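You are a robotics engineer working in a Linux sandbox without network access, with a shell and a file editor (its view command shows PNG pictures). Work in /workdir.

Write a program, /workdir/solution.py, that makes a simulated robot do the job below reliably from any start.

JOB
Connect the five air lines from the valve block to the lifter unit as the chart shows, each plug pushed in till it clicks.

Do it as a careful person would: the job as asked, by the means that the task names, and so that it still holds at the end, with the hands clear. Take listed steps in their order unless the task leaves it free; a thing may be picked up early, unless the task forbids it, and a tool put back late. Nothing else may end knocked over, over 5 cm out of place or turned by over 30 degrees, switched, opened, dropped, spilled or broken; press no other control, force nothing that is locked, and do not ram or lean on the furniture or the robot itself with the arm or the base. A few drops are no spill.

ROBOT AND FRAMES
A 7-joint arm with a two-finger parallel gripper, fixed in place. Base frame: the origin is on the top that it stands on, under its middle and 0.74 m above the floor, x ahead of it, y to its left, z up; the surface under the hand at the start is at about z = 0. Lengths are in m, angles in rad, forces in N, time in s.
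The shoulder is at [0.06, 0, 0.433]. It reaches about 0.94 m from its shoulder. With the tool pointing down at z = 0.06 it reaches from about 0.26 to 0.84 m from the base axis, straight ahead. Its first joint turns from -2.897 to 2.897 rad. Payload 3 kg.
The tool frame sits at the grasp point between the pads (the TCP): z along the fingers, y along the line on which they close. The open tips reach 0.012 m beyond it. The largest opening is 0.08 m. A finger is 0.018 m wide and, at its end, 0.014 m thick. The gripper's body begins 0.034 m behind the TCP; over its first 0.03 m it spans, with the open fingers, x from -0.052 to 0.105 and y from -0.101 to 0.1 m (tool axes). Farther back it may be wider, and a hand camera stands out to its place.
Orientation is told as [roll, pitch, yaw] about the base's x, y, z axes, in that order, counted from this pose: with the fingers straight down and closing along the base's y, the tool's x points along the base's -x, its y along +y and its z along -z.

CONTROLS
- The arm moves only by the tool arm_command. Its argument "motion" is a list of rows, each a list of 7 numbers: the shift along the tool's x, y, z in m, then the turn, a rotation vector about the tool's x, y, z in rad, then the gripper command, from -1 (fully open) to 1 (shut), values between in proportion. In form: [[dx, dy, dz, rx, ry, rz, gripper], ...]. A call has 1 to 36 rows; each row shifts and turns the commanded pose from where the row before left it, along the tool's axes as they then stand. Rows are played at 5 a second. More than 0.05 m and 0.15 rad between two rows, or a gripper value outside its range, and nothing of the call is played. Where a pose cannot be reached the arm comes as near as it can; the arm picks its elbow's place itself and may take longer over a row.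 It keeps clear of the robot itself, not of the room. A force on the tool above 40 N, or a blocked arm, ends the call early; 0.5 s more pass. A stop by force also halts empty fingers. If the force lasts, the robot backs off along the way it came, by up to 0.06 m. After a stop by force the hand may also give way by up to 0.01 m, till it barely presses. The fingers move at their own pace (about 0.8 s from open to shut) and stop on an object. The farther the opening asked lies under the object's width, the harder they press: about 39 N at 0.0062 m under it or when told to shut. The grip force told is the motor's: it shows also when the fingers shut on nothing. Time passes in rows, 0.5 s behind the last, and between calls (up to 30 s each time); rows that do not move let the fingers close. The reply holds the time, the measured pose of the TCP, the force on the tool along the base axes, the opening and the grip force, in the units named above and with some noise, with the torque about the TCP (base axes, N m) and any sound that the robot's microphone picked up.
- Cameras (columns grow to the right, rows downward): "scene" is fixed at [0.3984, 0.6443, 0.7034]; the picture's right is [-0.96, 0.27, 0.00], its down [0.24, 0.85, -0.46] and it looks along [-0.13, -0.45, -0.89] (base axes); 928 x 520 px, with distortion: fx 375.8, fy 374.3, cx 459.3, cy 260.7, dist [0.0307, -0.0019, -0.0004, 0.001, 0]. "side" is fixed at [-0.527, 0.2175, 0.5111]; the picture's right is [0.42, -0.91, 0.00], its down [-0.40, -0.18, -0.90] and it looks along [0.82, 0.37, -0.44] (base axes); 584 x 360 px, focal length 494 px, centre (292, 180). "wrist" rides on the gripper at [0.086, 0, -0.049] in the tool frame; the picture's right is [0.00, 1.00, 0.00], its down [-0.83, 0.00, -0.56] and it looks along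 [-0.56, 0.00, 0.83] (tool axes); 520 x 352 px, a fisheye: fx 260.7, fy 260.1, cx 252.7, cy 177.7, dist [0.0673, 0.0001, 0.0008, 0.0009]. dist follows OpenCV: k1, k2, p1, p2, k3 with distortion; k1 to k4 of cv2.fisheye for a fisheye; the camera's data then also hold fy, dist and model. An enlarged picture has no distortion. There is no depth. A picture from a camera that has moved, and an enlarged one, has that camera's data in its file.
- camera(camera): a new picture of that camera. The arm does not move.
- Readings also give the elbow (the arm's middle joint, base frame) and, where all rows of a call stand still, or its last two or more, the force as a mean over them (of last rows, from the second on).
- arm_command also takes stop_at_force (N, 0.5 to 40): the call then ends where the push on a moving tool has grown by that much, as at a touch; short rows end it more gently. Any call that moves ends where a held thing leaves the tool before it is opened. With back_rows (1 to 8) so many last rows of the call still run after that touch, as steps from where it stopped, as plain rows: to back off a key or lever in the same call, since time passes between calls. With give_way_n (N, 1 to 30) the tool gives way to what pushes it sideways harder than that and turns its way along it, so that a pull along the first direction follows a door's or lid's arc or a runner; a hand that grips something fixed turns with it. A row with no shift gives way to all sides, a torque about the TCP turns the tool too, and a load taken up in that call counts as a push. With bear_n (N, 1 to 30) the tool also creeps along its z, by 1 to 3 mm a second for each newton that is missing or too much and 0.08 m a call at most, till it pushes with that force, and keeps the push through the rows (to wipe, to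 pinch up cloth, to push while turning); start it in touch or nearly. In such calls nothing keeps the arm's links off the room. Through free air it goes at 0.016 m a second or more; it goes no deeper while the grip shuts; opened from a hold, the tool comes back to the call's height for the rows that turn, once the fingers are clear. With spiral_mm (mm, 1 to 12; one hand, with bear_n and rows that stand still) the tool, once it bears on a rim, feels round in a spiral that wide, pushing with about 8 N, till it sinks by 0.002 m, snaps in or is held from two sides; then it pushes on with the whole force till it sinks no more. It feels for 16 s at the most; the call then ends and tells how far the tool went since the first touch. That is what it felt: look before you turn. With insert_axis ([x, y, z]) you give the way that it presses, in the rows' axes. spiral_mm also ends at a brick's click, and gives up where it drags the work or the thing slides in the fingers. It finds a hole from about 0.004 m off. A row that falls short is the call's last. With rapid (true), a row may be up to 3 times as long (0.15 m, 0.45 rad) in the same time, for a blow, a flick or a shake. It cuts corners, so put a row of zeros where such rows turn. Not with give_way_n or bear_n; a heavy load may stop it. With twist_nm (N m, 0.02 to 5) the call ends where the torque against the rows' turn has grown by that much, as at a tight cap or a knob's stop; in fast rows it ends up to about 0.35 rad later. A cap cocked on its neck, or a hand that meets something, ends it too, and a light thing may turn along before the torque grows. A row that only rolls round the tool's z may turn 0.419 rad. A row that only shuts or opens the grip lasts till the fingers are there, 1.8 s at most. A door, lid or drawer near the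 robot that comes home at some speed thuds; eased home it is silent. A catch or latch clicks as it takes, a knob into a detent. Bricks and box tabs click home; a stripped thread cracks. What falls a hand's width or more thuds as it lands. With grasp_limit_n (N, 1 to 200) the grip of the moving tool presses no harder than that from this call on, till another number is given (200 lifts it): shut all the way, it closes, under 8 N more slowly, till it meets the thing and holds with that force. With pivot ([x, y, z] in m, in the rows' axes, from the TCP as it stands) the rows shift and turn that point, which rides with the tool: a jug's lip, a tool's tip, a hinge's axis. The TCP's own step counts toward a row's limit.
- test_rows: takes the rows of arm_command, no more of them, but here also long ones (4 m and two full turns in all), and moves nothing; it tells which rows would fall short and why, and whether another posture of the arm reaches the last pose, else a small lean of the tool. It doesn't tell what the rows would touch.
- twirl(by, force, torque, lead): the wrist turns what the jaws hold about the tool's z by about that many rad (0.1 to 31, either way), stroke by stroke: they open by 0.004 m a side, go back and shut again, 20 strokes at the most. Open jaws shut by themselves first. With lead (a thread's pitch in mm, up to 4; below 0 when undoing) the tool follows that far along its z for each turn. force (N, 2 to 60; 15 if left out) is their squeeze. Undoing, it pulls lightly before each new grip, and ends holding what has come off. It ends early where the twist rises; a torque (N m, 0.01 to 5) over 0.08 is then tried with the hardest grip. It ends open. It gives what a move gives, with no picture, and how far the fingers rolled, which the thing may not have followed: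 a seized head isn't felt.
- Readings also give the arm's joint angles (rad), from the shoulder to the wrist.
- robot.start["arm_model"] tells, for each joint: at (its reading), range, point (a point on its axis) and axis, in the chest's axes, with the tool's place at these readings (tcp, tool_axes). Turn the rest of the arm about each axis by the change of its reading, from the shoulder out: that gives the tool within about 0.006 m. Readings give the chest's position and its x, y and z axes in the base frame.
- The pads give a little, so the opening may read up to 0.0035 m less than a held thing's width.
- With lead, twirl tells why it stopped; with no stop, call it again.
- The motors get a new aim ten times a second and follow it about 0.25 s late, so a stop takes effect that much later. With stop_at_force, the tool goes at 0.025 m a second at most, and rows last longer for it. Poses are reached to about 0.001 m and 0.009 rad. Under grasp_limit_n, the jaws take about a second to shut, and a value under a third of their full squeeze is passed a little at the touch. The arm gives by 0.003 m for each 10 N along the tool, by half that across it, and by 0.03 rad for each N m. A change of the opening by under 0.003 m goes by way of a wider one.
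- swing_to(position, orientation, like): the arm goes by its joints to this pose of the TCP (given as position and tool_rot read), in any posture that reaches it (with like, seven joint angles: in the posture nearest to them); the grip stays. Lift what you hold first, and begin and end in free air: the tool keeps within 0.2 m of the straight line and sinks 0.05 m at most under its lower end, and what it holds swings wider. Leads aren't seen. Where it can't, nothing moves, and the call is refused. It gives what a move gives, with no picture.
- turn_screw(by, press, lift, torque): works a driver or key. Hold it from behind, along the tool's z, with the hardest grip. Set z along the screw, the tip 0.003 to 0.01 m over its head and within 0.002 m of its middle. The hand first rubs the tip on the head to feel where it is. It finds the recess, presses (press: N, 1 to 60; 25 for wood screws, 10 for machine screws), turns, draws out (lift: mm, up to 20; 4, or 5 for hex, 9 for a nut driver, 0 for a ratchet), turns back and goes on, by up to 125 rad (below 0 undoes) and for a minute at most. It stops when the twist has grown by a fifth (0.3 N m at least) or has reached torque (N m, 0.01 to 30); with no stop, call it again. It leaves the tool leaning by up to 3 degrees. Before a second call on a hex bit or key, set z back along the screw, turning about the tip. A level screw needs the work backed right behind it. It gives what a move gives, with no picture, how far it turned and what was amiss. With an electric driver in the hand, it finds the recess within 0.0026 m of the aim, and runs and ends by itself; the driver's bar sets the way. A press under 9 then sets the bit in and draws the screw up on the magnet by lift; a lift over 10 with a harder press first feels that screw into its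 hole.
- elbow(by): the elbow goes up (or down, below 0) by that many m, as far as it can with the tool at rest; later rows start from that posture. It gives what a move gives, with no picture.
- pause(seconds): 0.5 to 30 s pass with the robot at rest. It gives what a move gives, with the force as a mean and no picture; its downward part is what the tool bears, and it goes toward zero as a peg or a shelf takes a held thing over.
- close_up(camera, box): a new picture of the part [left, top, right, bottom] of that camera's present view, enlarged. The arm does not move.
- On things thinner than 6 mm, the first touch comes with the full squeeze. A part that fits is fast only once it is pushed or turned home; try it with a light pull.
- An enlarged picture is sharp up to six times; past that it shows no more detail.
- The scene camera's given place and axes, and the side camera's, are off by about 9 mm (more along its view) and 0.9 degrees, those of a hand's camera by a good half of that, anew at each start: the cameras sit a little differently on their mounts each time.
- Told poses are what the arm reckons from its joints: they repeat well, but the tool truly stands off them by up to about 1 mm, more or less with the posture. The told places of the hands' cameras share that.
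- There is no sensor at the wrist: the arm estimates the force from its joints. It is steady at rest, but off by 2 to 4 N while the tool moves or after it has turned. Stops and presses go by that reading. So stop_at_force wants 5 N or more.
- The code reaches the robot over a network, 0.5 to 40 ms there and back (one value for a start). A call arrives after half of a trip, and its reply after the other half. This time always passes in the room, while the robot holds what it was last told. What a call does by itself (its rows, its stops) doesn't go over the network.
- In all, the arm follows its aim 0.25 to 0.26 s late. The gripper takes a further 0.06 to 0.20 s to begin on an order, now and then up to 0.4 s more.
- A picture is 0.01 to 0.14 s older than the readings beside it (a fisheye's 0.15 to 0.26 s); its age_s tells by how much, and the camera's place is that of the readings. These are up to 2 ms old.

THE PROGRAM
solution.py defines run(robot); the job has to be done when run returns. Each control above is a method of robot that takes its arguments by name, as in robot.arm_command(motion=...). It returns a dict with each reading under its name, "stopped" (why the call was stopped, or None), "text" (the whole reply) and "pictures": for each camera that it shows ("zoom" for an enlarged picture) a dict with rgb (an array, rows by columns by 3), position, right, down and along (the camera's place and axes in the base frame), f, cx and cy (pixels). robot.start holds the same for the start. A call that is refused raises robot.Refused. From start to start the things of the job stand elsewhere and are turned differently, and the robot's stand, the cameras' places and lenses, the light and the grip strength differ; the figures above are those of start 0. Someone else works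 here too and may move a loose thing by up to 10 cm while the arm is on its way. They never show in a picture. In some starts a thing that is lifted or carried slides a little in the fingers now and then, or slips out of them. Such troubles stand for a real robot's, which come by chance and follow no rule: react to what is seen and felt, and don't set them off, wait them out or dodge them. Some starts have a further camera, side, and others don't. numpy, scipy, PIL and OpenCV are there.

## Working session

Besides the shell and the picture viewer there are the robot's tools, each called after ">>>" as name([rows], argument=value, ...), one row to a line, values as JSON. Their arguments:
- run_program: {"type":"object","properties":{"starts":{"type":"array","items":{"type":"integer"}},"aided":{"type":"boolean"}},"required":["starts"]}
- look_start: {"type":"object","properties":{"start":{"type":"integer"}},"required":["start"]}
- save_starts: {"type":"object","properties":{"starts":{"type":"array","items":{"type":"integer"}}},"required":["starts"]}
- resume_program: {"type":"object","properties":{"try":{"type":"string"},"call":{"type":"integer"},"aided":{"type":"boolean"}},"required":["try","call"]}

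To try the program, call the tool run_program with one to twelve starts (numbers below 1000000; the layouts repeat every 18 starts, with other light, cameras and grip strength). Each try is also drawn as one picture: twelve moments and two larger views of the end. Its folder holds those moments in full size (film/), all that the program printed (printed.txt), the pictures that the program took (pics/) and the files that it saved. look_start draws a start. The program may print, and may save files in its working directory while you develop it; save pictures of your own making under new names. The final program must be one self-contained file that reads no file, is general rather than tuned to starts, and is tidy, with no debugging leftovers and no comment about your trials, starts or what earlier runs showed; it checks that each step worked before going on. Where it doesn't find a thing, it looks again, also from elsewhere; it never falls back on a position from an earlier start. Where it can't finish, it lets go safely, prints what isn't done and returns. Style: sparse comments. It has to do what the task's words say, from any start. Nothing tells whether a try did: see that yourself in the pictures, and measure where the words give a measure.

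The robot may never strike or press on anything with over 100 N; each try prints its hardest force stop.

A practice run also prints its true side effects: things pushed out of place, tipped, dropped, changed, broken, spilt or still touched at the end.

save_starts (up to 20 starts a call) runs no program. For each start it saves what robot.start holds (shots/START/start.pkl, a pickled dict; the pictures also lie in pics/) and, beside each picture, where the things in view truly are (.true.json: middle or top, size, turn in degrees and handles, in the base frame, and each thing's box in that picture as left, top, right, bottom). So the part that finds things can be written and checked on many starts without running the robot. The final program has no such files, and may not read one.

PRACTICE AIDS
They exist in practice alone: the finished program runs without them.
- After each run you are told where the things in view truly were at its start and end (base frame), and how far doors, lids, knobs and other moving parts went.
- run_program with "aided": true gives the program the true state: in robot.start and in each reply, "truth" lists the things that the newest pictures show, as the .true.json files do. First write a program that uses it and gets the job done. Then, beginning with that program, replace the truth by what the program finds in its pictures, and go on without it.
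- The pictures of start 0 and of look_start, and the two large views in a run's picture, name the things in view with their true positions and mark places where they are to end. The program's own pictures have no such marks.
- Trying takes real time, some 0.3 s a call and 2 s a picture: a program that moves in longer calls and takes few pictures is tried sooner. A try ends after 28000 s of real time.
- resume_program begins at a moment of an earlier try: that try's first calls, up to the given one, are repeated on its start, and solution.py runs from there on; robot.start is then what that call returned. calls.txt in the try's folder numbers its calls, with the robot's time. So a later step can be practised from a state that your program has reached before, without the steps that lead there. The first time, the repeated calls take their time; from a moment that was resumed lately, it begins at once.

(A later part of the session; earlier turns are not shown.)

View /workdir/v/m.png

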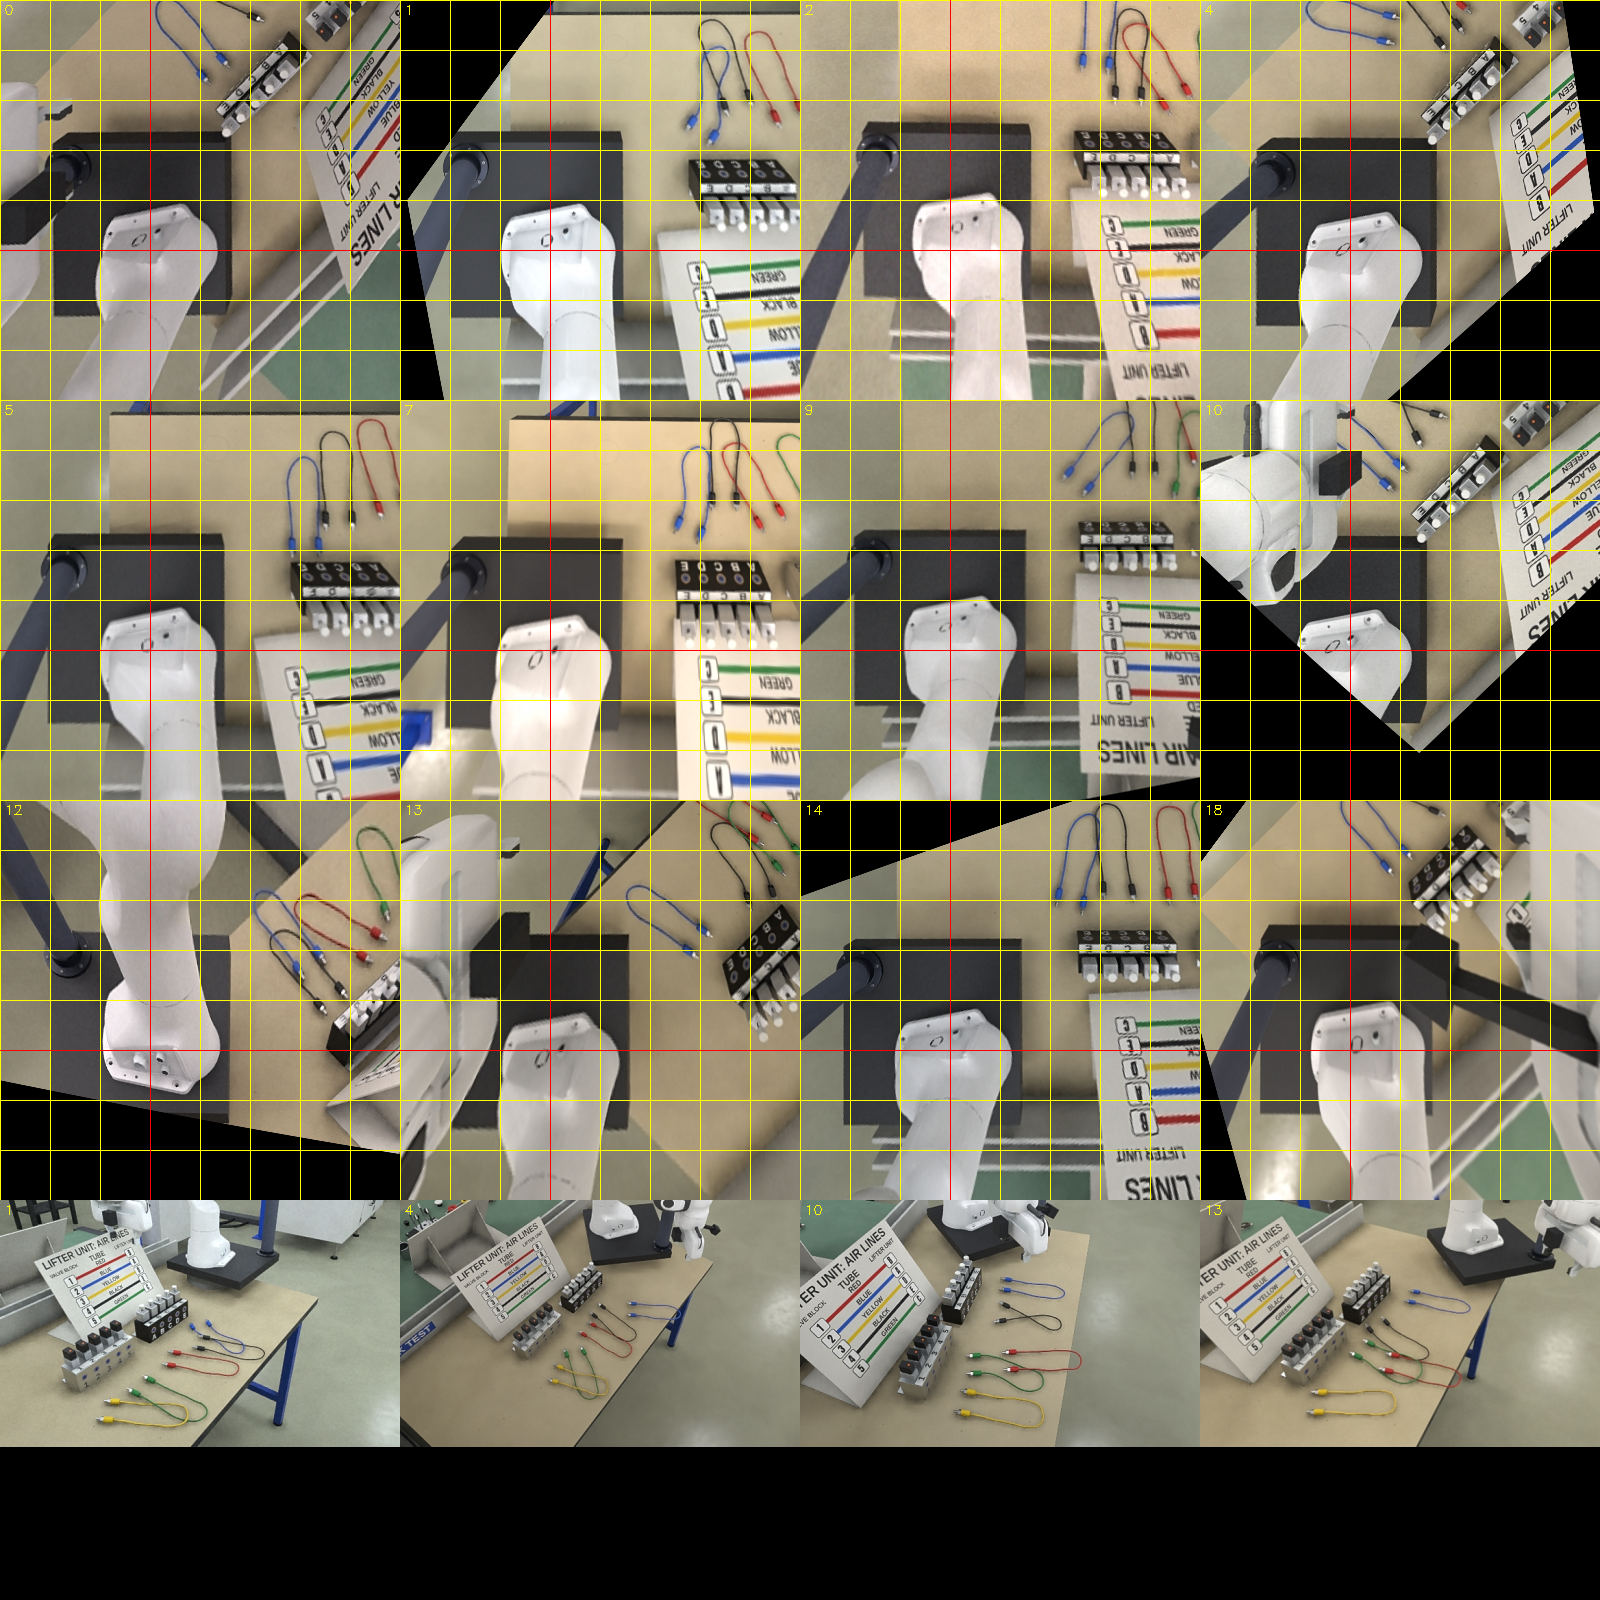

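```bash
cd /workdir && ls -la . src dev runs && cat src/00_head.py src/10_view.py
```

```text
.:
total 60
drwxr-xr-x  9 agent agent  4096 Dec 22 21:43 .
drwxr-xr-x 22 root  root   4096 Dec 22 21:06 ..
drwxr-xr-x  2 agent agent  4096 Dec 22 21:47 dev
drwxr-xr-x  2 agent agent  4096 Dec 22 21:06 pics
drwxr-xr-x 12 agent agent  4096 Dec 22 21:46 runs
drwxr-xr-x 22 agent agent  4096 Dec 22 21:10 shots
-rw-r--r--  1 agent agent 24379 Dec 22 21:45 solution.py
drwxr-xr-x  2 agent agent  4096 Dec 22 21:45 src
drwxr-xr-x  3 agent agent  4096 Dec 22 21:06 start0
drwxr-xr-x  2 agent agent  4096 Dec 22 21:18 v

dev:
total 48
drwxr-xr-x 2 agent agent 4096 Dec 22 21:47 .
drwxr-xr-x 9 agent agent 4096 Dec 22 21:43 ..
-rw-r--r-- 1 agent agent 1653 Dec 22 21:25 ba0.py
-rw-r--r-- 1 agent agent 2850 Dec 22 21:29 base0.py
-rw-r--r-- 1 agent agent  262 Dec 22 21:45 build.py
-rw-r--r-- 1 agent agent 1374 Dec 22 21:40 cam0.py
-rw-r--r-- 1 agent agent 1912 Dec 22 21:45 devtail.py
-rw-r--r-- 1 agent agent 2218 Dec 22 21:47 kin.py
-rw-r--r-- 1 agent agent 1431 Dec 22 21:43 lib.py
-rw-r--r-- 1 agent agent  969 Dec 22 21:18 mont.py
-rw-r--r-- 1 agent agent  761 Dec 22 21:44 t1.py
-rw-r--r-- 1 agent agent 2724 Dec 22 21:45 x1.py

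runs:
total 48
drwxr-xr-x 12 agent agent 4096 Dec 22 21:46 .
drwxr-xr-x  9 agent agent 4096 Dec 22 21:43 ..
drwxr-xr-x  4 agent agent 4096 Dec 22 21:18 002_start7
drwxr-xr-x  4 agent agent 4096 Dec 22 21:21 003_start7
drwxr-xr-x  4 agent agent 4096 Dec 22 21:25 004_start7
drwxr-xr-x  4 agent agent 4096 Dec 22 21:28 005_start7
drwxr-xr-x  4 agent agent 4096 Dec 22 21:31 006_start7
drwxr-xr-x  4 agent agent 4096 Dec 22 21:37 007_start7
drwxr-xr-x  4 agent agent 4096 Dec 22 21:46 008_start10
drwxr-xr-x  4 agent agent 4096 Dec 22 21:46 008_start11
drwxr-xr-x  4 agent agent 4096 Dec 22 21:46 008_start17
drwxr-xr-x  4 agent agent 4096 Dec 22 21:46 008_start9

src:
total 36
drwxr-xr-x 2 agent agent 4096 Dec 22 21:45 .
drwxr-xr-x 9 agent agent 4096 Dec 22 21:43 ..
-rw-r--r-- 1 agent agent 3440 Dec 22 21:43 00_head.py
-rw-r--r-- 1 agent agent 8563 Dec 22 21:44 10_view.py
-rw-r--r-- 1 agent agent 4849 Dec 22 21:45 20_ports.py
-rw-r--r-- 1 agent agent 2891 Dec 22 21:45 50_arm.py
"""Connect the five air lines from the valve block to the lifter unit as the chart shows."""
from collections import namedtuple
from itertools import combinations

import cv2
import numpy as np
from scipy.optimize import least_squares, linear_sum_assignment
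from scipy.spatial.transform import Rotation

UP = np.array([0.0, 0.0, 1.0])
COLOURS = ("red", "blue", "yellow", "black", "green")
NUMBERS, LETTERS = "12345", "ABCDE"

# A plug, measured from the rear face of its coloured body.
PLUG_RADIUS, BODY_LENGTH, COLLAR_END, PLUG_LENGTH = 0.0075, 0.024, 0.030, 0.042
STEM_LENGTH = PLUG_LENGTH - COLLAR_END
TUBE_RADIUS, TUBE_LENGTH = 0.002, 0.39

# The blocks and their ports.
PORT_PITCH, PORT_HEIGHT = 0.04, 0.042
HOLE_RADIUS, RING_RADIUS, BRASS_RADIUS = 0.004, 0.007, 0.009
BLOCK_HALF, BLOCK_DEPTH, BLOCK_TOP, VALVE_SETBACK, VALVE_TOP = 0.1, 0.07, 0.068, 0.026, 0.12

# The robot.
SHOULDER = np.array([0.06, 0.0, 0.433])
STAND = np.array([[-0.2, -0.14, 0.06], [0.16, 0.23, 0.1]])
TOOL_ZERO = np.diag([-1.0, 1.0, -1.0])
LEAST_TURN = np.radians(-30)


class Failed(Exception):
    """A step did not work."""


# ---------------------------------------------------------------- geometry

def unit(v):
    v = np.asarray(v, float)
    return v / np.linalg.norm(v, axis=-1, keepdims=True)


def level(angle):
    return np.array([np.cos(angle), np.sin(angle), 0.0])


def bearing(v):
    return float(np.arctan2(v[1], v[0]))


def wrap(angle):
    return (angle + np.pi) % (2 * np.pi) - np.pi


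def at_height(p, z):
    return np.array([p[0], p[1], z])


def gap(a, b):
    return float(np.hypot(a[0] - b[0], a[1] - b[1]))


def ramp(x, low, high):
    return np.clip((x - low) / (high - low), 0, 1)


def lattice(origin, across, xs, down, ys):
    return origin + np.multiply.outer(ys, down)[:, None] + np.multiply.outer(xs, across)[None]


def disc(radius):
    return cv2.getStructuringElement(cv2.MORPH_ELLIPSE, (2 * int(round(radius)) + 1,) * 2)


def lookup(image, xy):
    """Bilinear values of an image at an array of (column, row) places."""
    xy = np.asarray(xy, np.float32)
    flat = np.ascontiguousarray(xy.reshape(-1, xy.shape[-2], 2))
    out = cv2.remap(image, flat, None, cv2.INTER_LINEAR, borderMode=cv2.BORDER_REPLICATE)
    return out.reshape(xy.shape[:-1] + image.shape[2:])


class Frame:
    """Axes on the table for someone facing ports: u to the right, v out of the ports, z up."""

    def __init__(self, origin, heading):
        self.origin, self.heading = at_height(origin, 0.0), float(heading)
        self.out, self.right = level(heading), level(heading + np.pi / 2)
        self.axes = np.column_stack([self.right, self.out, UP])

    def point(self, u, v, z=0.0):
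        return self.origin + self.axes @ (u, v, z)

    def local(self, p):
        return (np.asarray(p) - self.origin) @ self.axes

    def port(self, index):
        return self.point((index - 2) * PORT_PITCH, 0.0, PORT_HEIGHT)


class Pose(namedtuple("Pose", "at heading tilt roll", defaults=(0.0, 0.0))):
    """The camera side faces `heading`; `tilt` points the fingers away from it, `roll` to its left."""

    @property
    def axes(self):
        turn = Rotation.from_euler("ZXY", [self.heading, self.roll, self.tilt]).as_matrix()
        return turn @ np.diag([1.0, -1.0, -1.0])

    def shifted(self, by):
        return self._replace(at=self.at + by)

    def lifted(self, z):
        return self._replace(at=at_height(self.at, z))


# ---------------------------------------------------------------- pictures

class View:
    """A picture with its lens; `mount` corrects the told place and axes of the camera."""

    def __init__(self, picture, mount=np.zeros(6), tool=None):
        self.picture, self.tool = picture, tool
        self.rgb = np.asarray(picture["rgb"], np.float32)
        self.focal = np.array([picture["f"], picture.get("fy", picture["f"])])
        self.centre = np.array([picture["cx"], picture["cy"]]) - 0.5
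        told = np.column_stack([picture[k] for k in ("right", "down", "along")])
        self.told = np.array(picture["position"], float), Rotation.from_matrix(told).as_matrix()
        self.remount(mount)

    def remount(self, mount):
        at, axes = self.told
        self.at = at + axes @ mount[:3]
        self.axes = axes @ Rotation.from_rotvec(mount[3:]).as_matrix()

    def project(self, points):
        q = (np.asarray(points) - self.at) @ self.axes
        xy = q[..., :2] / np.maximum(q[..., 2:], 1e-4)
        r2 = (xy ** 2).sum(-1, keepdims=True) + 1e-12
        model, k = self.picture.get("model"), self.picture.get("dist")
        if model == "fisheye":
            t = np.arctan(np.sqrt(r2))
            xy = xy * t * np.polyval([*k[::-1], 1], t * t) / np.sqrt(r2)
        elif k is not None:
            r2 = np.minimum(r2, 6)
            skew = np.array([k[3], k[2]])
            xy = xy * (np.polyval([k[4], k[1], k[0], 1], r2) + 2 * (xy @ skew)[..., None]) + r2 * skew
        return xy * self.focal + self.centre

    def ray(self, pixel):
        xy = (np.asarray(pixel, float) - self.centre) / self.focal
        if self.picture.get("model") == "fisheye":
            dist = np.asarray(self.picture["dist"], float)
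            xy = cv2.fisheye.undistortPoints(xy[None, None], np.eye(3), dist)[0, 0]
        return unit(self.axes @ (*xy, 1.0))

    def on_level(self, pixel, z):
        ray = self.ray(pixel)
        return self.at + ray * (z - self.at[2]) / min(ray[2], -1e-3)

    def sample(self, points):
        return lookup(self.rgb, self.project(points))

    def inside(self, pixels):
        return np.all((pixels >= 1) & (pixels <= np.array(self.rgb.shape[1::-1]) - 2), axis=-1)

    def past_fingers(self, points):
        """Whether the line of sight to each point stays on the camera's side of the finger tips."""
        if self.tool is None:
            return np.ones(np.shape(points)[:-1], bool)
        at, axes = self.tool
        edge = at + axes @ (0.013, 0.0, 0.016) - self.at
        return (points - self.at) @ np.cross(axes[:, 1], edge) > 0


def hues(rgb):
    """How surely each pixel is red, blue, yellow or green, from 0 to 1."""
    r, g, b = np.moveaxis(rgb / (rgb.sum(-1, keepdims=True) + 20), -1, 0)
    return {"red": ramp(r - np.maximum(g, b), 0.14, 0.26),
            "blue": ramp(b - np.maximum(r, g), 0.05, 0.15),
            "yellow": ramp(np.minimum(r, g) - b, 0.15, 0.23),
            "green": ramp(np.minimum(g - r, 2 * (g - b)), 0.05, 0.14)}


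def behind_box(eye, points, low, high):
    """Whether a box hides each point from the eye (all in the box's axes)."""
    with np.errstate(divide="ignore", invalid="ignore"):
        a, b = (low - eye) / (points - eye), (high - eye) / (points - eye)
    near, far = np.minimum(a, b).max(-1), np.maximum(a, b).min(-1)
    return (near <= far) & (near <= 1) & (far >= 0)


Plug = namedtuple("Plug", "colour at heading score")  # the body's middle and the way that the stem points


class TableMap:
    """One view laid flat on the table at the height of a lying plug's axis."""

    def __init__(self, view, middle, half, cell, blocks=()):
        self.view, self.cell = view, cell
        self.corner = at_height(middle, PLUG_RADIUS) - (half, half, 0)
        steps = np.arange(0, 2 * half, cell)
        points = lattice(self.corner, level(0), steps, level(np.pi / 2), steps)
        pixels = view.project(points)
        self.rgb = lookup(view.rgb, pixels)
        self.seen = view.inside(pixels) & view.past_fingers(points)
        rest = points[self.seen]
        hidden = behind_box(view.at, rest, *STAND)
        for block in blocks:
            low, high = (-BLOCK_HALF - 0.006, -0.5, 0), (BLOCK_HALF + 0.006, 0.005, BLOCK_TOP + 0.005)
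            hidden |= behind_box(block.local(view.at), block.local(rest), np.array(low), np.array(high))
        self.seen[self.seen] = ~hidden
        self.masks = hues(self.rgb)
        coloured = np.max(list(self.masks.values()), axis=0)
        value = self.rgb.max(-1)
        self.shade = value / self.table_brightness(value, self.seen & (coloured < 0.3))
        self.masks["black"] = ramp(self.shade, 0.6, 0.42) * (1 - coloured)
        self.masks = {c: (m * self.seen).astype(np.float32) for c, m in self.masks.items()}
        self.lines = np.max(list(self.masks.values()), axis=0)
        warmth = (self.rgb[..., 0] - self.rgb[..., 2]) / (self.rgb.sum(-1) + 20)
        bare = self.seen & (self.lines < 0.1)
        usual = np.median(warmth[bare]) if bare.any() else 0.0
        self.metal = (ramp(abs(warmth - usual), 0.025, 0.06) * (1 - self.lines) * self.seen).astype(np.float32)

    def table_brightness(self, value, bare):
        size = value.shape[::-1]
        fill = np.percentile(value[bare], 70) if bare.any() else 128
        small = cv2.resize(np.where(bare, value, fill).astype(np.uint8), None, fx=self.cell / 0.004,
                           fy=self.cell / 0.004, interpolation=cv2.INTER_AREA)
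        return np.maximum(cv2.resize(cv2.medianBlur(small, 17), size).astype(np.float32), 0.4 * fill + 1)

    def read(self, layer, points):
        return lookup(layer, (np.asarray(points)[..., :2] - self.corner[:2]) / self.cell)

    def plug_scores(self, colour, places, headings):
        """How well a plug fits at each place (rows) and heading (columns)."""
        own = self.masks[colour]
        doubt = np.maximum(self.lines - own, ~self.seen)
        turns = np.exp(1j * np.asarray(headings))[None, :, None]
        middles = (places[:, 0] + 1j * places[:, 1])[:, None, None]

        def mean(layer, along, across):
            z = middles + turns * np.add.outer(along, 1j * np.array(across)).ravel() / 1000
            return self.read(layer.astype(np.float32), np.stack([z.real, z.imag], -1)).mean(-1)

        body = mean(own + 0.55 * doubt, [-11, -9, -5, 0, 5, 9, 11], [-6.5, -4, 0, 4, 6.5])
        flanks = mean(own + 0.2 * doubt, [-11, -6, 0, 6, 11], [-12, -9.5, 9.5, 12])
        shoulders = mean(own, [-17, -14.5], [-7, 7])
        front = mean(own, [14, 16], [-5, 0, 5])
        tube = mean(own + 0.4 * doubt, [-16, -20, -24, -28], [0])
        stem = mean(self.metal - own, [16, 19, 23, 27], [-1.5, 1.5])
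        widths = [mean(own, along, [-8, -4, 0, 4, 8]) for along in ([-6, 6], [-34, -22], [22, 34])]
        no_neck = ramp(np.maximum(widths[1], widths[2]) / (widths[0] + 1e-3), 0.5, 0.9)
        return body - 0.7 * flanks - 0.25 * (shoulders + front) + 0.2 * (tube + stem) - 0.4 * no_neck - 0.3

    def plugs(self, colour, least=0.5):
        kernel = disc(0.007 / self.cell).astype(np.float32)
        fill = cv2.filter2D(self.masks[colour], -1, kernel / kernel.sum())
        fill = cv2.GaussianBlur(fill, (0, 0), 0.003 / self.cell)
        fill -= 0.5 * cv2.blur(self.masks[colour], (int(0.05 / self.cell),) * 2)
        peaks = np.argwhere((fill > 0.3) & (fill == cv2.dilate(fill, disc(0.008 / self.cell))))
        found = []
        for row, column in sorted(peaks, key=lambda p: -fill[tuple(p)])[:12]:
            at, heading = self.corner + np.array([column, row, 0]) * self.cell, 0.0
            for step, turn, turns in ((0.002, 10, 18), (0.0006, 2, 6)):
                offsets = np.arange(-3, 4) * step
                places = lattice(at, level(0), offsets, level(np.pi / 2), offsets).reshape(-1, 3)
                headings = heading + np.radians(np.arange(-turns, turns + 1) * turn)
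                scores = self.plug_scores(colour, places, headings)
                weights = np.exp((scores - scores.max()) / (0.01 if turn < 10 else 1e-5))
                at = weights.sum(1) @ places / weights.sum()
                heading = float(np.angle(weights.sum(0) @ np.exp(1j * headings)))
            found.append(Plug(colour, at, heading, float(scores.max())))
        return distinct(p for p in found if p.score >= least)


def distinct(plugs, apart=0.013):
    kept = []
    for plug in sorted(plugs, key=lambda p: -p.score):
        if all(gap(plug.at, other.at) > apart for other in kept):
            kept.append(plug)
    return kept
```

```bash
cd /workdir && cat src/20_ports.py src/50_arm.py dev/devtail.py dev/build.py dev/x1.py dev/lib.py dev/mont.py dev/kin.py
```

```text
# ---------------------------------------------------------------- ports

def blueness(rgb):
    return (rgb[..., 2] - rgb[..., 0]) / (rgb.sum(-1) + 60)


def ring_blobs(view):
    """Places at port height of the blue ovals that have a brass rim."""
    rgb = cv2.GaussianBlur(view.rgb, (0, 0), 0.7)
    blue, places = blueness(rgb), []
    for least in (0.05, 0.11, 0.18):
        outlines, _ = cv2.findContours((blue > least).astype(np.uint8), cv2.RETR_LIST, cv2.CHAIN_APPROX_NONE)
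        for outline in (o for o in outlines if 12 <= len(o) <= 600):
            middle, (short, long), _ = cv2.fitEllipse(outline)
            if not 0.85 < cv2.contourArea(outline) / (np.pi * short * long / 4 + 1e-6) < 1.15:
                continue
            at = view.on_level(middle, PORT_HEIGHT)
            size = (long + 1) * ((at - view.at) @ view.axes[:, 2]) / view.focal[0] / (2 * RING_RADIUS)
            spokes = outline[:, 0] - middle
            rim, core = (lookup(blue, middle + k * spokes) for k in (1.4, 0.2))
            ring = lookup(blue, middle + 0.8 * spokes).mean()
            if 0.65 < size < 1.6 and np.median(rim) < 0 and core.mean() < ring - 0.02:
                if all(gap(at, other) > 0.01 for other in places):
                    places.append(at)
    return places


def rows_of_ports(places, eye):
    """Frames of the rows of five evenly spaced ports among the places, facing the eye."""
    rows = []
    for a, b in combinations(places, 2):
        if abs(gap(a, b) / (4 * PORT_PITCH) - 1) < 0.12:
            hits = sum(any(gap(a + (b - a) * k / 4, p) < 0.006 for p in places) for k in (1, 2, 3))
            if hits >= 2 and all(gap((a + b) / 2, row.origin) > 0.15 for row in rows):
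                out = np.cross(b - a, UP)
                rows.append(Frame((a + b) / 2, bearing(out * np.sign(out @ (eye - a)))))
    return rows


def sight_port(view, block, index, reach=0.008):
    """Where a port shows on its block's supposed face, and how large; None where it is not seen."""
    cell = 0.0002
    steps = np.arange(-round((BRASS_RADIUS + reach) / cell), round((BRASS_RADIUS + reach) / cell) + 1) * cell
    middle = block.port(index)
    if not view.inside(view.project(middle + np.outer([-1, 1], block.right + UP) * BRASS_RADIUS)).all():
        return None
    rgb = view.sample(lattice(middle, block.right, steps, UP, steps))
    blue = cv2.GaussianBlur(rgb[..., 2] - rgb[..., 0], (0, 0), 1.0)
    inner = steps[abs(steps) <= BRASS_RADIUS]
    radius = np.hypot(*np.meshgrid(inner, inner))
    pattern = np.select([radius < HOLE_RADIUS, radius < RING_RADIUS, radius < BRASS_RADIUS], [0, 1, -1], -0.25)
    match = cv2.matchTemplate(blue, pattern.astype(np.float32), cv2.TM_CCOEFF_NORMED)
    _, best, _, corner = cv2.minMaxLoc(match)
    if best < 0.7:
        return None
    centre = np.array(corner) + (len(inner) - 1) / 2
    angles = np.linspace(0, 2 * np.pi, 72, endpoint=False)
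    spokes = np.column_stack([np.cos(angles), np.sin(angles)])
    radii = np.arange(-8, 8.1, 0.5) + RING_RADIUS / cell
    fall = np.maximum(-np.diff(lookup(blue, centre + spokes[:, None] * radii[:, None]), axis=1), 0) ** 3 + 1e-9
    edge = fall @ (radii[1:] - 0.25) / fall.sum(1)
    fit = least_squares(lambda x: spokes @ x[:2] + x[2] - edge, [0, 0, radii.mean()], loss="cauchy", f_scale=0.5)
    u, z = (centre + fit.x[:2]) * cell + steps[0]
    return middle + u * block.right + z * UP, fit.x[2] * cell / RING_RADIUS


def adjust(views, blocks, mount, reach):
    """Fit the blocks' frames and the hand camera's mount to all ports that the views show."""
    sightings = []
    for view in views:
        view.remount(mount)
        for b, block in enumerate(blocks):
            for index in range(5):
                seen = sight_port(view, block, index, reach)
                if seen:
                    sightings.append((*view.told, unit(seen[0] - view.at) @ view.axes, 5 * b + index))
    if len({s[3] for s in sightings}) < 5 * len(blocks):
        raise Failed("not all ports are in sight")
    eyes, axes, rays, which = (np.array(column) for column in zip(*sightings))

    def frames(x):
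        return [Frame(row, row[2]) for row in x[6:].reshape(-1, 3)]

    def misses(x):
        ports = np.array([block.port(i) for block in frames(x) for i in range(5)])[which]
        offsets = np.einsum("nij,ni->nj", axes, ports - eyes) - x[:3]
        errors = np.cross(offsets, Rotation.from_rotvec(x[3:6]).apply(rays))
        return np.r_[errors.ravel() / 0.0007, x[:3] / 0.006, x[3:6] / 0.012]

    start = np.r_[mount, np.ravel([[*b.origin[:2], b.heading] for b in blocks])]
    fit = least_squares(misses, start, loss="soft_l1", x_scale=0.001)
    log("adjust", len(sightings), "rms mm", np.sqrt(np.mean(fit.fun[:-6] ** 2) * 3) * 0.7, "mount", fit.x[:6] * 1000, fit.x[6:])
    return frames(fit.x), fit.x[:6]


# ---------------------------------------------------------------- the arm

class Arm:
    def __init__(self, robot):
        self.robot, self.reading = robot, robot.start
        self.opening = robot.start["width"]
        self.mount = np.zeros(6)
        self.heard = ""
        self.pose = self.unwound(self.measured())

    def tool(self):
        turn = Rotation.from_euler("xyz", self.reading["tool_rot"]).as_matrix()
        return np.array(self.reading["position"], float), turn @ TOOL_ZERO

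    def measured(self, near=0.0):
        at, axes = self.tool()
        heading, roll, tilt = Rotation.from_matrix(axes @ np.diag([1.0, -1.0, -1.0])).as_euler("ZXY")
        return Pose(at, near + wrap(heading - near), tilt, roll)

    def force(self):
        return np.array(self.reading.get("mean force", self.reading["ft_force"]), float)

    @staticmethod
    def unwound(pose):
        """The same pose, its heading counted so that the wrist gets there without passing its stop."""
        least = bearing(pose.at - SHOULDER) + LEAST_TURN
        return pose._replace(heading=least + (pose.heading - least) % (2 * np.pi))

    def rows(self, poses, step, turn):
        rows, here = [], self.pose
        for goal in poses:
            a, b = np.r_[here.at, here[1:]], np.r_[goal.at, goal[1:]]
            count = max(1, int(np.ceil(max(np.linalg.norm((b - a)[:3]) / step, np.linalg.norm((b - a)[3:]) / turn))))
            for x in np.linspace(a, b, count + 1)[1:]:
                there = Pose(x[:3], *x[3:])
                rotation = Rotation.from_matrix(here.axes.T @ there.axes).as_rotvec()
                grip = np.clip(1 - self.opening / 0.04, -1, 1)
                rows.append(np.r_[(there.at - here.at) @ here.axes, rotation, grip].tolist())
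                here = there
        return rows

    def note(self, reply):
        self.reading = reply
        self.heard += " " + str(reply.get("heard", ""))

    def go(self, *poses, step=0.045, rest=0, opening=None, **options):
        """Move through the poses; False if the robot stopped on the way."""
        if opening is not None:
            self.opening = opening
        rows = self.rows(poses + poses[-1:] * rest, step, 0.13)
        for first in range(0, len(rows), 36):
            self.note(self.robot.arm_command(motion=rows[first:first + 36], **options))
            if self.reading["stopped"]:
                self.pose = self.measured(self.pose.heading + np.clip(poses[-1].heading - self.pose.heading, -6, 6) / 2)
                return False
        self.pose = poses[-1]
        return True

    def view(self, box=None):
        if box is None:
            picture = self.robot.camera(camera="wrist")["pictures"]["wrist"]
        else:
            picture = self.robot.close_up(camera="wrist", box=[int(round(x)) for x in box])["pictures"]["zoom"]
        return View(picture, self.mount, self.tool())




import pickle, time, traceback
np.set_printoptions(precision=4, suppress=True, linewidth=200)
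_LOG = []
_T = {"sim": 0.0, "calls": 0, "t0": time.time(), "rec": []}
def log(*a):
    with open("log.txt", "a") as f:
        print(f"[{_T['calls']} {_T['sim']:.0f}s]", *[f"{x:.4g}" if isinstance(x, (float, np.floating)) else x for x in a], file=f)
class Spy:
    def __init__(self, robot):
        self.robot = robot; self.start = robot.start; self.Refused = robot.Refused
        self.keep("start", {}, robot.start)
    def keep(self, name, kw, r):
        d = {k: v for k, v in r.items() if k != "pictures"}
        d["pictures"] = {c: {k: v for k, v in p.items() if k != "rgb"} for c, p in r.get("pictures", {}).items()}
        _T["rec"].append((name, kw, d))
    def __getattr__(self, name):
        def call(**kw):
            _T["calls"] += 1
            try:
                r = getattr(self.robot, name)(**kw)
            except self.Refused as e:
                log("REFUSED", name, e); _T["rec"].append((name, kw, {})); raise
            _T["sim"] = r.get("time", _T["sim"])
            self.keep(name, kw, r)
            if name not in ("camera", "close_up", "test_rows"):
                extra = [l for l in r["text"].split("\n") if l.split(":")[0] not in ("time", "position", "tool_rot", "ft_force", "mean force", "moment", "width", "grip_force", "joint angles", "elbow", "chest position", "chest axes") and not l.startswith("joints allow")]
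                if extra: log("   >", " | ".join(x[:170] for x in extra))
            return r
        return call
def spied(inner):
    def wrapped(robot):
        try:
            inner(Spy(robot))
        except Exception:
            log(traceback.format_exc()); raise
        finally:
            pickle.dump(_T["rec"], open("rec.pkl", "wb"))
            log("real s", time.time() - _T["t0"])
    return wrapped
if "run" in globals(): run = spied(run)
import glob,sys
src=''.join(open(f).read() for f in sorted(glob.glob('/workdir/src/[0-9]*.py')))
src+=open('/workdir/dev/devtail.py').read()
for f in sys.argv[1:]: src+=open(f).read()
open('/workdir/solution.py','w').write(src)
compile(src,'solution.py','exec')
@spied
def run(robot):
    arm = Arm(robot)
    P = []
    for name, picture in robot.start["pictures"].items():
        if name == "side": continue
        m = TableMap(View(picture, tool=arm.tool() if name == "wrist" else None), SHOULDER, 0.95, 0.003)
        P += [q for c in COLOURS if c != "black" for q in m.plugs(c, 0.48)]
    mid = np.median([p.at for p in P], axis=0)
    h = bearing(mid - SHOULDER) + np.radians(80)
    arm.go(arm.pose.lifted(0.36), arm.unwound(Pose(at_height(mid, 0.36) - 0.03 * level(h), h, np.radians(-15))), rest=1, opening=0.026)
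    P = []
    for box in ([40, 0, 270, 230], [240, 0, 470, 230]):
        m = TableMap(arm.view(box), mid, 0.5, 0.002)
        P += [q for c in COLOURS if c != "black" for q in m.plugs(c, 0.55)]
    P = distinct(P, 0.02)
    for p in P: log(p)
    mid = np.mean([p.at for p in P], axis=0)
    h = bearing(sum(level(p.heading) for p in P)) + np.pi
    f = Frame(mid, h)
    arm.go(arm.unwound(Pose(f.point(0.04, 0.04, 0.2), h, np.radians(20))), rest=1)
    views = [arm.view(box) for box in ([20, 40, 260, 280], [240, 40, 480, 280])]
    places = [p for v in views for p in ring_blobs(v)]
    log(np.array(places))
    blocks = rows_of_ports(places, views[0].at)
    blocks.sort(key=lambda b: f.local(b.origin)[0])
    log([(b.origin, b.heading) for b in blocks])
    if len(blocks) != 2: return
    blocks, arm.mount = adjust(views, blocks, arm.mount, 0.012)
    f = Frame((blocks[0].origin + blocks[1].origin) / 2, blocks[0].heading)
    arm.go(arm.unwound(Pose(f.point(0.05, 0.1, 0.24), f.heading, np.radians(45))), rest=1)
    arm.view(); arm.view([110, 0, 400, 290])
    for b, u, v, z, turn, tilt in ((0, 0.07, 0.11, 0.1, -35, 25), (0, 0.0, 0.09, 0.15, 0, -10), (1, -0.08, 0.09, 0.1, 45, 25)):
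        arm.go(arm.unwound(Pose(blocks[b].point(u, v, z), f.heading + np.radians(turn), np.radians(tilt))), rest=2)
        views.append(arm.view([110, 30, 400, 320]))
        log(arm.reading["joint angles"], arm.pose.at - arm.tool()[0])
    blocks, arm.mount = adjust(views, blocks, arm.mount, 0.016)
    blocks, arm.mount = adjust(views, blocks, arm.mount, 0.004)
    for p in sorted(P, key=lambda p: -f.local(p.at)[0])[::7] + sorted(P, key=lambda p: wrap(p.heading + np.pi - bearing(p.at - SHOULDER)))[:1]:
        g = arm.unwound(Pose(at_height(p.at, 0.015), p.heading + np.pi, np.radians(12)))
        rows = arm.rows([g.lifted(0.1), g], 1, 9)
        r = robot.test_rows(motion=rows)
        log(p.colour, np.degrees(g.heading - bearing(g.at - SHOULDER)), gap(p.at, SHOULDER), repr(r["text"]), list(r))
    arm.go(arm.unwound(Pose(f.point(0, 0.225, 0.25), f.heading, 0.0)), rest=1)
    arm.view(); arm.view([30, 0, 270, 240]); arm.view([240, 0, 480, 240])
import glob,json,pickle,os,sys,time
for _f in sorted(glob.glob('/workdir/src/[0-9]*.py')): exec(compile(open(_f).read(),_f,'exec'))
from mont import mont
def loadpic(f):
    d=json.load(open(f[:-4]+'.json')); d['rgb']=cv2.imread(f)[:,:,::-1]; return d
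def truth_plugs(s):
    seen={}
    for f in glob.glob(f'/workdir/shots/{s%18}/pics/*.true.json'):
        for t in json.load(open(f))['things']:
            if 'plug' in t['name']: seen[(t['name'],tuple(t['centre']))]=t
    out=[]
    for t in seen.values():
        h=np.radians(t['yaw']+90)
        if s%18==10 and 'black' in t['name']: h+=np.pi
        out.append(Plug(t['name'].split()[0],np.array(t['centre'])-0.009*level(h),wrap(h),1))
    return out
def tool_of(r): return np.array(r['position']),Rotation.from_euler('xyz',r['tool_rot']).as_matrix()@TOOL_ZERO
def draw_map(m,plugs,up=1):
    im=(m.rgb*(0.4+0.6*m.seen[...,None])).astype(np.uint8)[:,:,::-1].copy()
    im=cv2.resize(im,None,fx=up,fy=up)
    px=lambda p: tuple(int(x) for x in (((p-m.corner)[:2]/m.cell+0.5)*up))
    for p in plugs:
        d=level(p.heading); n=level(p.heading+np.pi/2)
        cv2.polylines(im,[np.array([px(p.at+a*d+b*n) for a,b in [(-.012,-.009),(.012,-.009),(.03,0),(.012,.009),(-.012,.009)]])],True,(255,255,0),1)
    im=im[::-1].copy()
    for p in plugs:
        x,y=px(p.at); cv2.putText(im,f'{p.colour[:3]}{p.score:.2f}',(x+8,im.shape[0]-y),0,0.35,(255,255,255),1)
    return im
import sys,pickle,cv2,numpy as np,glob,os
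def load(f):
    if f.endswith('.pkl'):
        d=pickle.load(open(f,'rb')); p=list(d['pictures'].values())[0]; return p['rgb'][:,:,::-1].copy()
    return cv2.imread(f)
def mont(fs,out,cols=3,w=620,h=440,names=None):
    ims=[]
    for i,f in enumerate(fs):
        im=load(f) if isinstance(f,str) else f
        s=min(w/im.shape[1],h/im.shape[0]); im=cv2.resize(im,None,fx=s,fy=s,interpolation=cv2.INTER_AREA if s<1 else cv2.INTER_CUBIC)
        c=np.zeros((h,w,3),np.uint8); c[:im.shape[0],:im.shape[1]]=im[:h,:w]
        cv2.putText(c,names[i] if names else (os.path.basename(f) if isinstance(f,str) else str(i)),(4,14),0,0.45,(0,255,255),1); ims.append(c)
    while len(ims)%cols: ims.append(np.zeros((h,w,3),np.uint8))
    cv2.imwrite(out,np.vstack([np.hstack(ims[i:i+cols]) for i in range(0,len(ims),cols)]))
if __name__=='__main__':
    mont(sys.argv[5:],sys.argv[1],int(sys.argv[2]),int(sys.argv[3]),int(sys.argv[4]))
from lib import *
M=pickle.load(open('../shots/0/start.pkl','rb'))['arm_model']
Q0=np.array(M['at']); RG=np.array(M['range']); PT=np.array(M['point'])+[0,0,0.433]; AX=unit(M['axis']); TCP=np.array(M['tcp'])+[0,0,0.433]; TA=np.array(M['tool_axes']).T
def rod(a,t):
    K=np.array([[0,-a[2],a[1]],[a[2],0,-a[0]],[-a[1],a[0],0]]); return np.eye(3)+np.sin(t)*K+(1-np.cos(t))*K@K
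def fk(q):
    R=np.eye(3); t=np.zeros(3); P=[];A=[]
    for i in range(7):
        P.append(R@PT[i]+t); A.append(R@AX[i]); r=rod(AX[i],q[i]-Q0[i]); t=t+R@(PT[i]-r@PT[i]); R=R@r
    return R@TCP+t,R@TA,np.array(P),np.array(A)
def swivel(q):
    p,R,P,A=fk(q); w=unit(P[5]-SHOULDER); e=P[3]-SHOULDER; up=unit(UP-w*(w@UP)); return np.degrees(np.arctan2(e@np.cross(up,w),e@up))
def ik(pose,q7):
    az=bearing(pose.at-SHOULDER); best=None
    for sw in (0,0.5,-0.5):
        q=np.clip([az+sw,0.8,-sw,1.9,sw*2,0.5,q7],RG[:,0]+0.06,RG[:,1]-0.06)
        def f(q):
            p,R,_,_=fk(q); return np.r_[(p-pose.at)*1000,Rotation.from_matrix(R@pose.axes.T).as_rotvec()*300,swivel(q)*0.01]
        s=least_squares(f,q,bounds=(RG[:,0]+0.05,RG[:,1]-0.05),max_nfev=60)
        if best is None or s.cost<best.cost: best=s
        if best.cost<0.005: break
    return best.x,np.linalg.norm(best.fun[:6])
if __name__=='__main__':
    for s,blocks in {9:[(0.6354,0.207,1.5718),(0.3654,0.2065,1.5718)],10:[(0.3766,0.5223,2.3568),(0.1857,0.3312,2.3575)],17:[(0.6865,0.2049,1.5716),(0.417,0.2036,1.5716)]}.items():
        B=[Frame(b,b[2]) for b in blocks]
        items=[('p1',B[0].point(-.08,.03,.05),B[0].heading),('pA',B[1].point(-.08,.03,.05),B[0].heading),('pE',B[1].point(.08,.03,.05),B[0].heading)]+[(p.colour,at_height(p.at,0.015),p.heading+np.pi) for p in sorted(truth_plugs(s),key=lambda p:(p.colour,-p.at[0]))[::2]]
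        for n,at,h in items:
            o=f'{s} {n:7} r={gap(at,SHOULDER):.3f} rel={np.degrees(wrap(h-bearing(at-SHOULDER))):4.0f}'
            for nm,pose,q7 in (('R+',Pose(at,h,np.radians(10)),1.9),('R-',Pose(at,h,np.radians(10)),-3.5),('F',Pose(at,h+np.pi,np.radians(-36)),-0.5)):
                q,e=ik(pose,q7); o+=f' | {nm} err {e:4.1f} sw {swivel(q):4.0f} q5 {q[4]:5.2f} q6 {q[5]:5.2f} q7 {q[6]:5.2f}'
            print(o)
```

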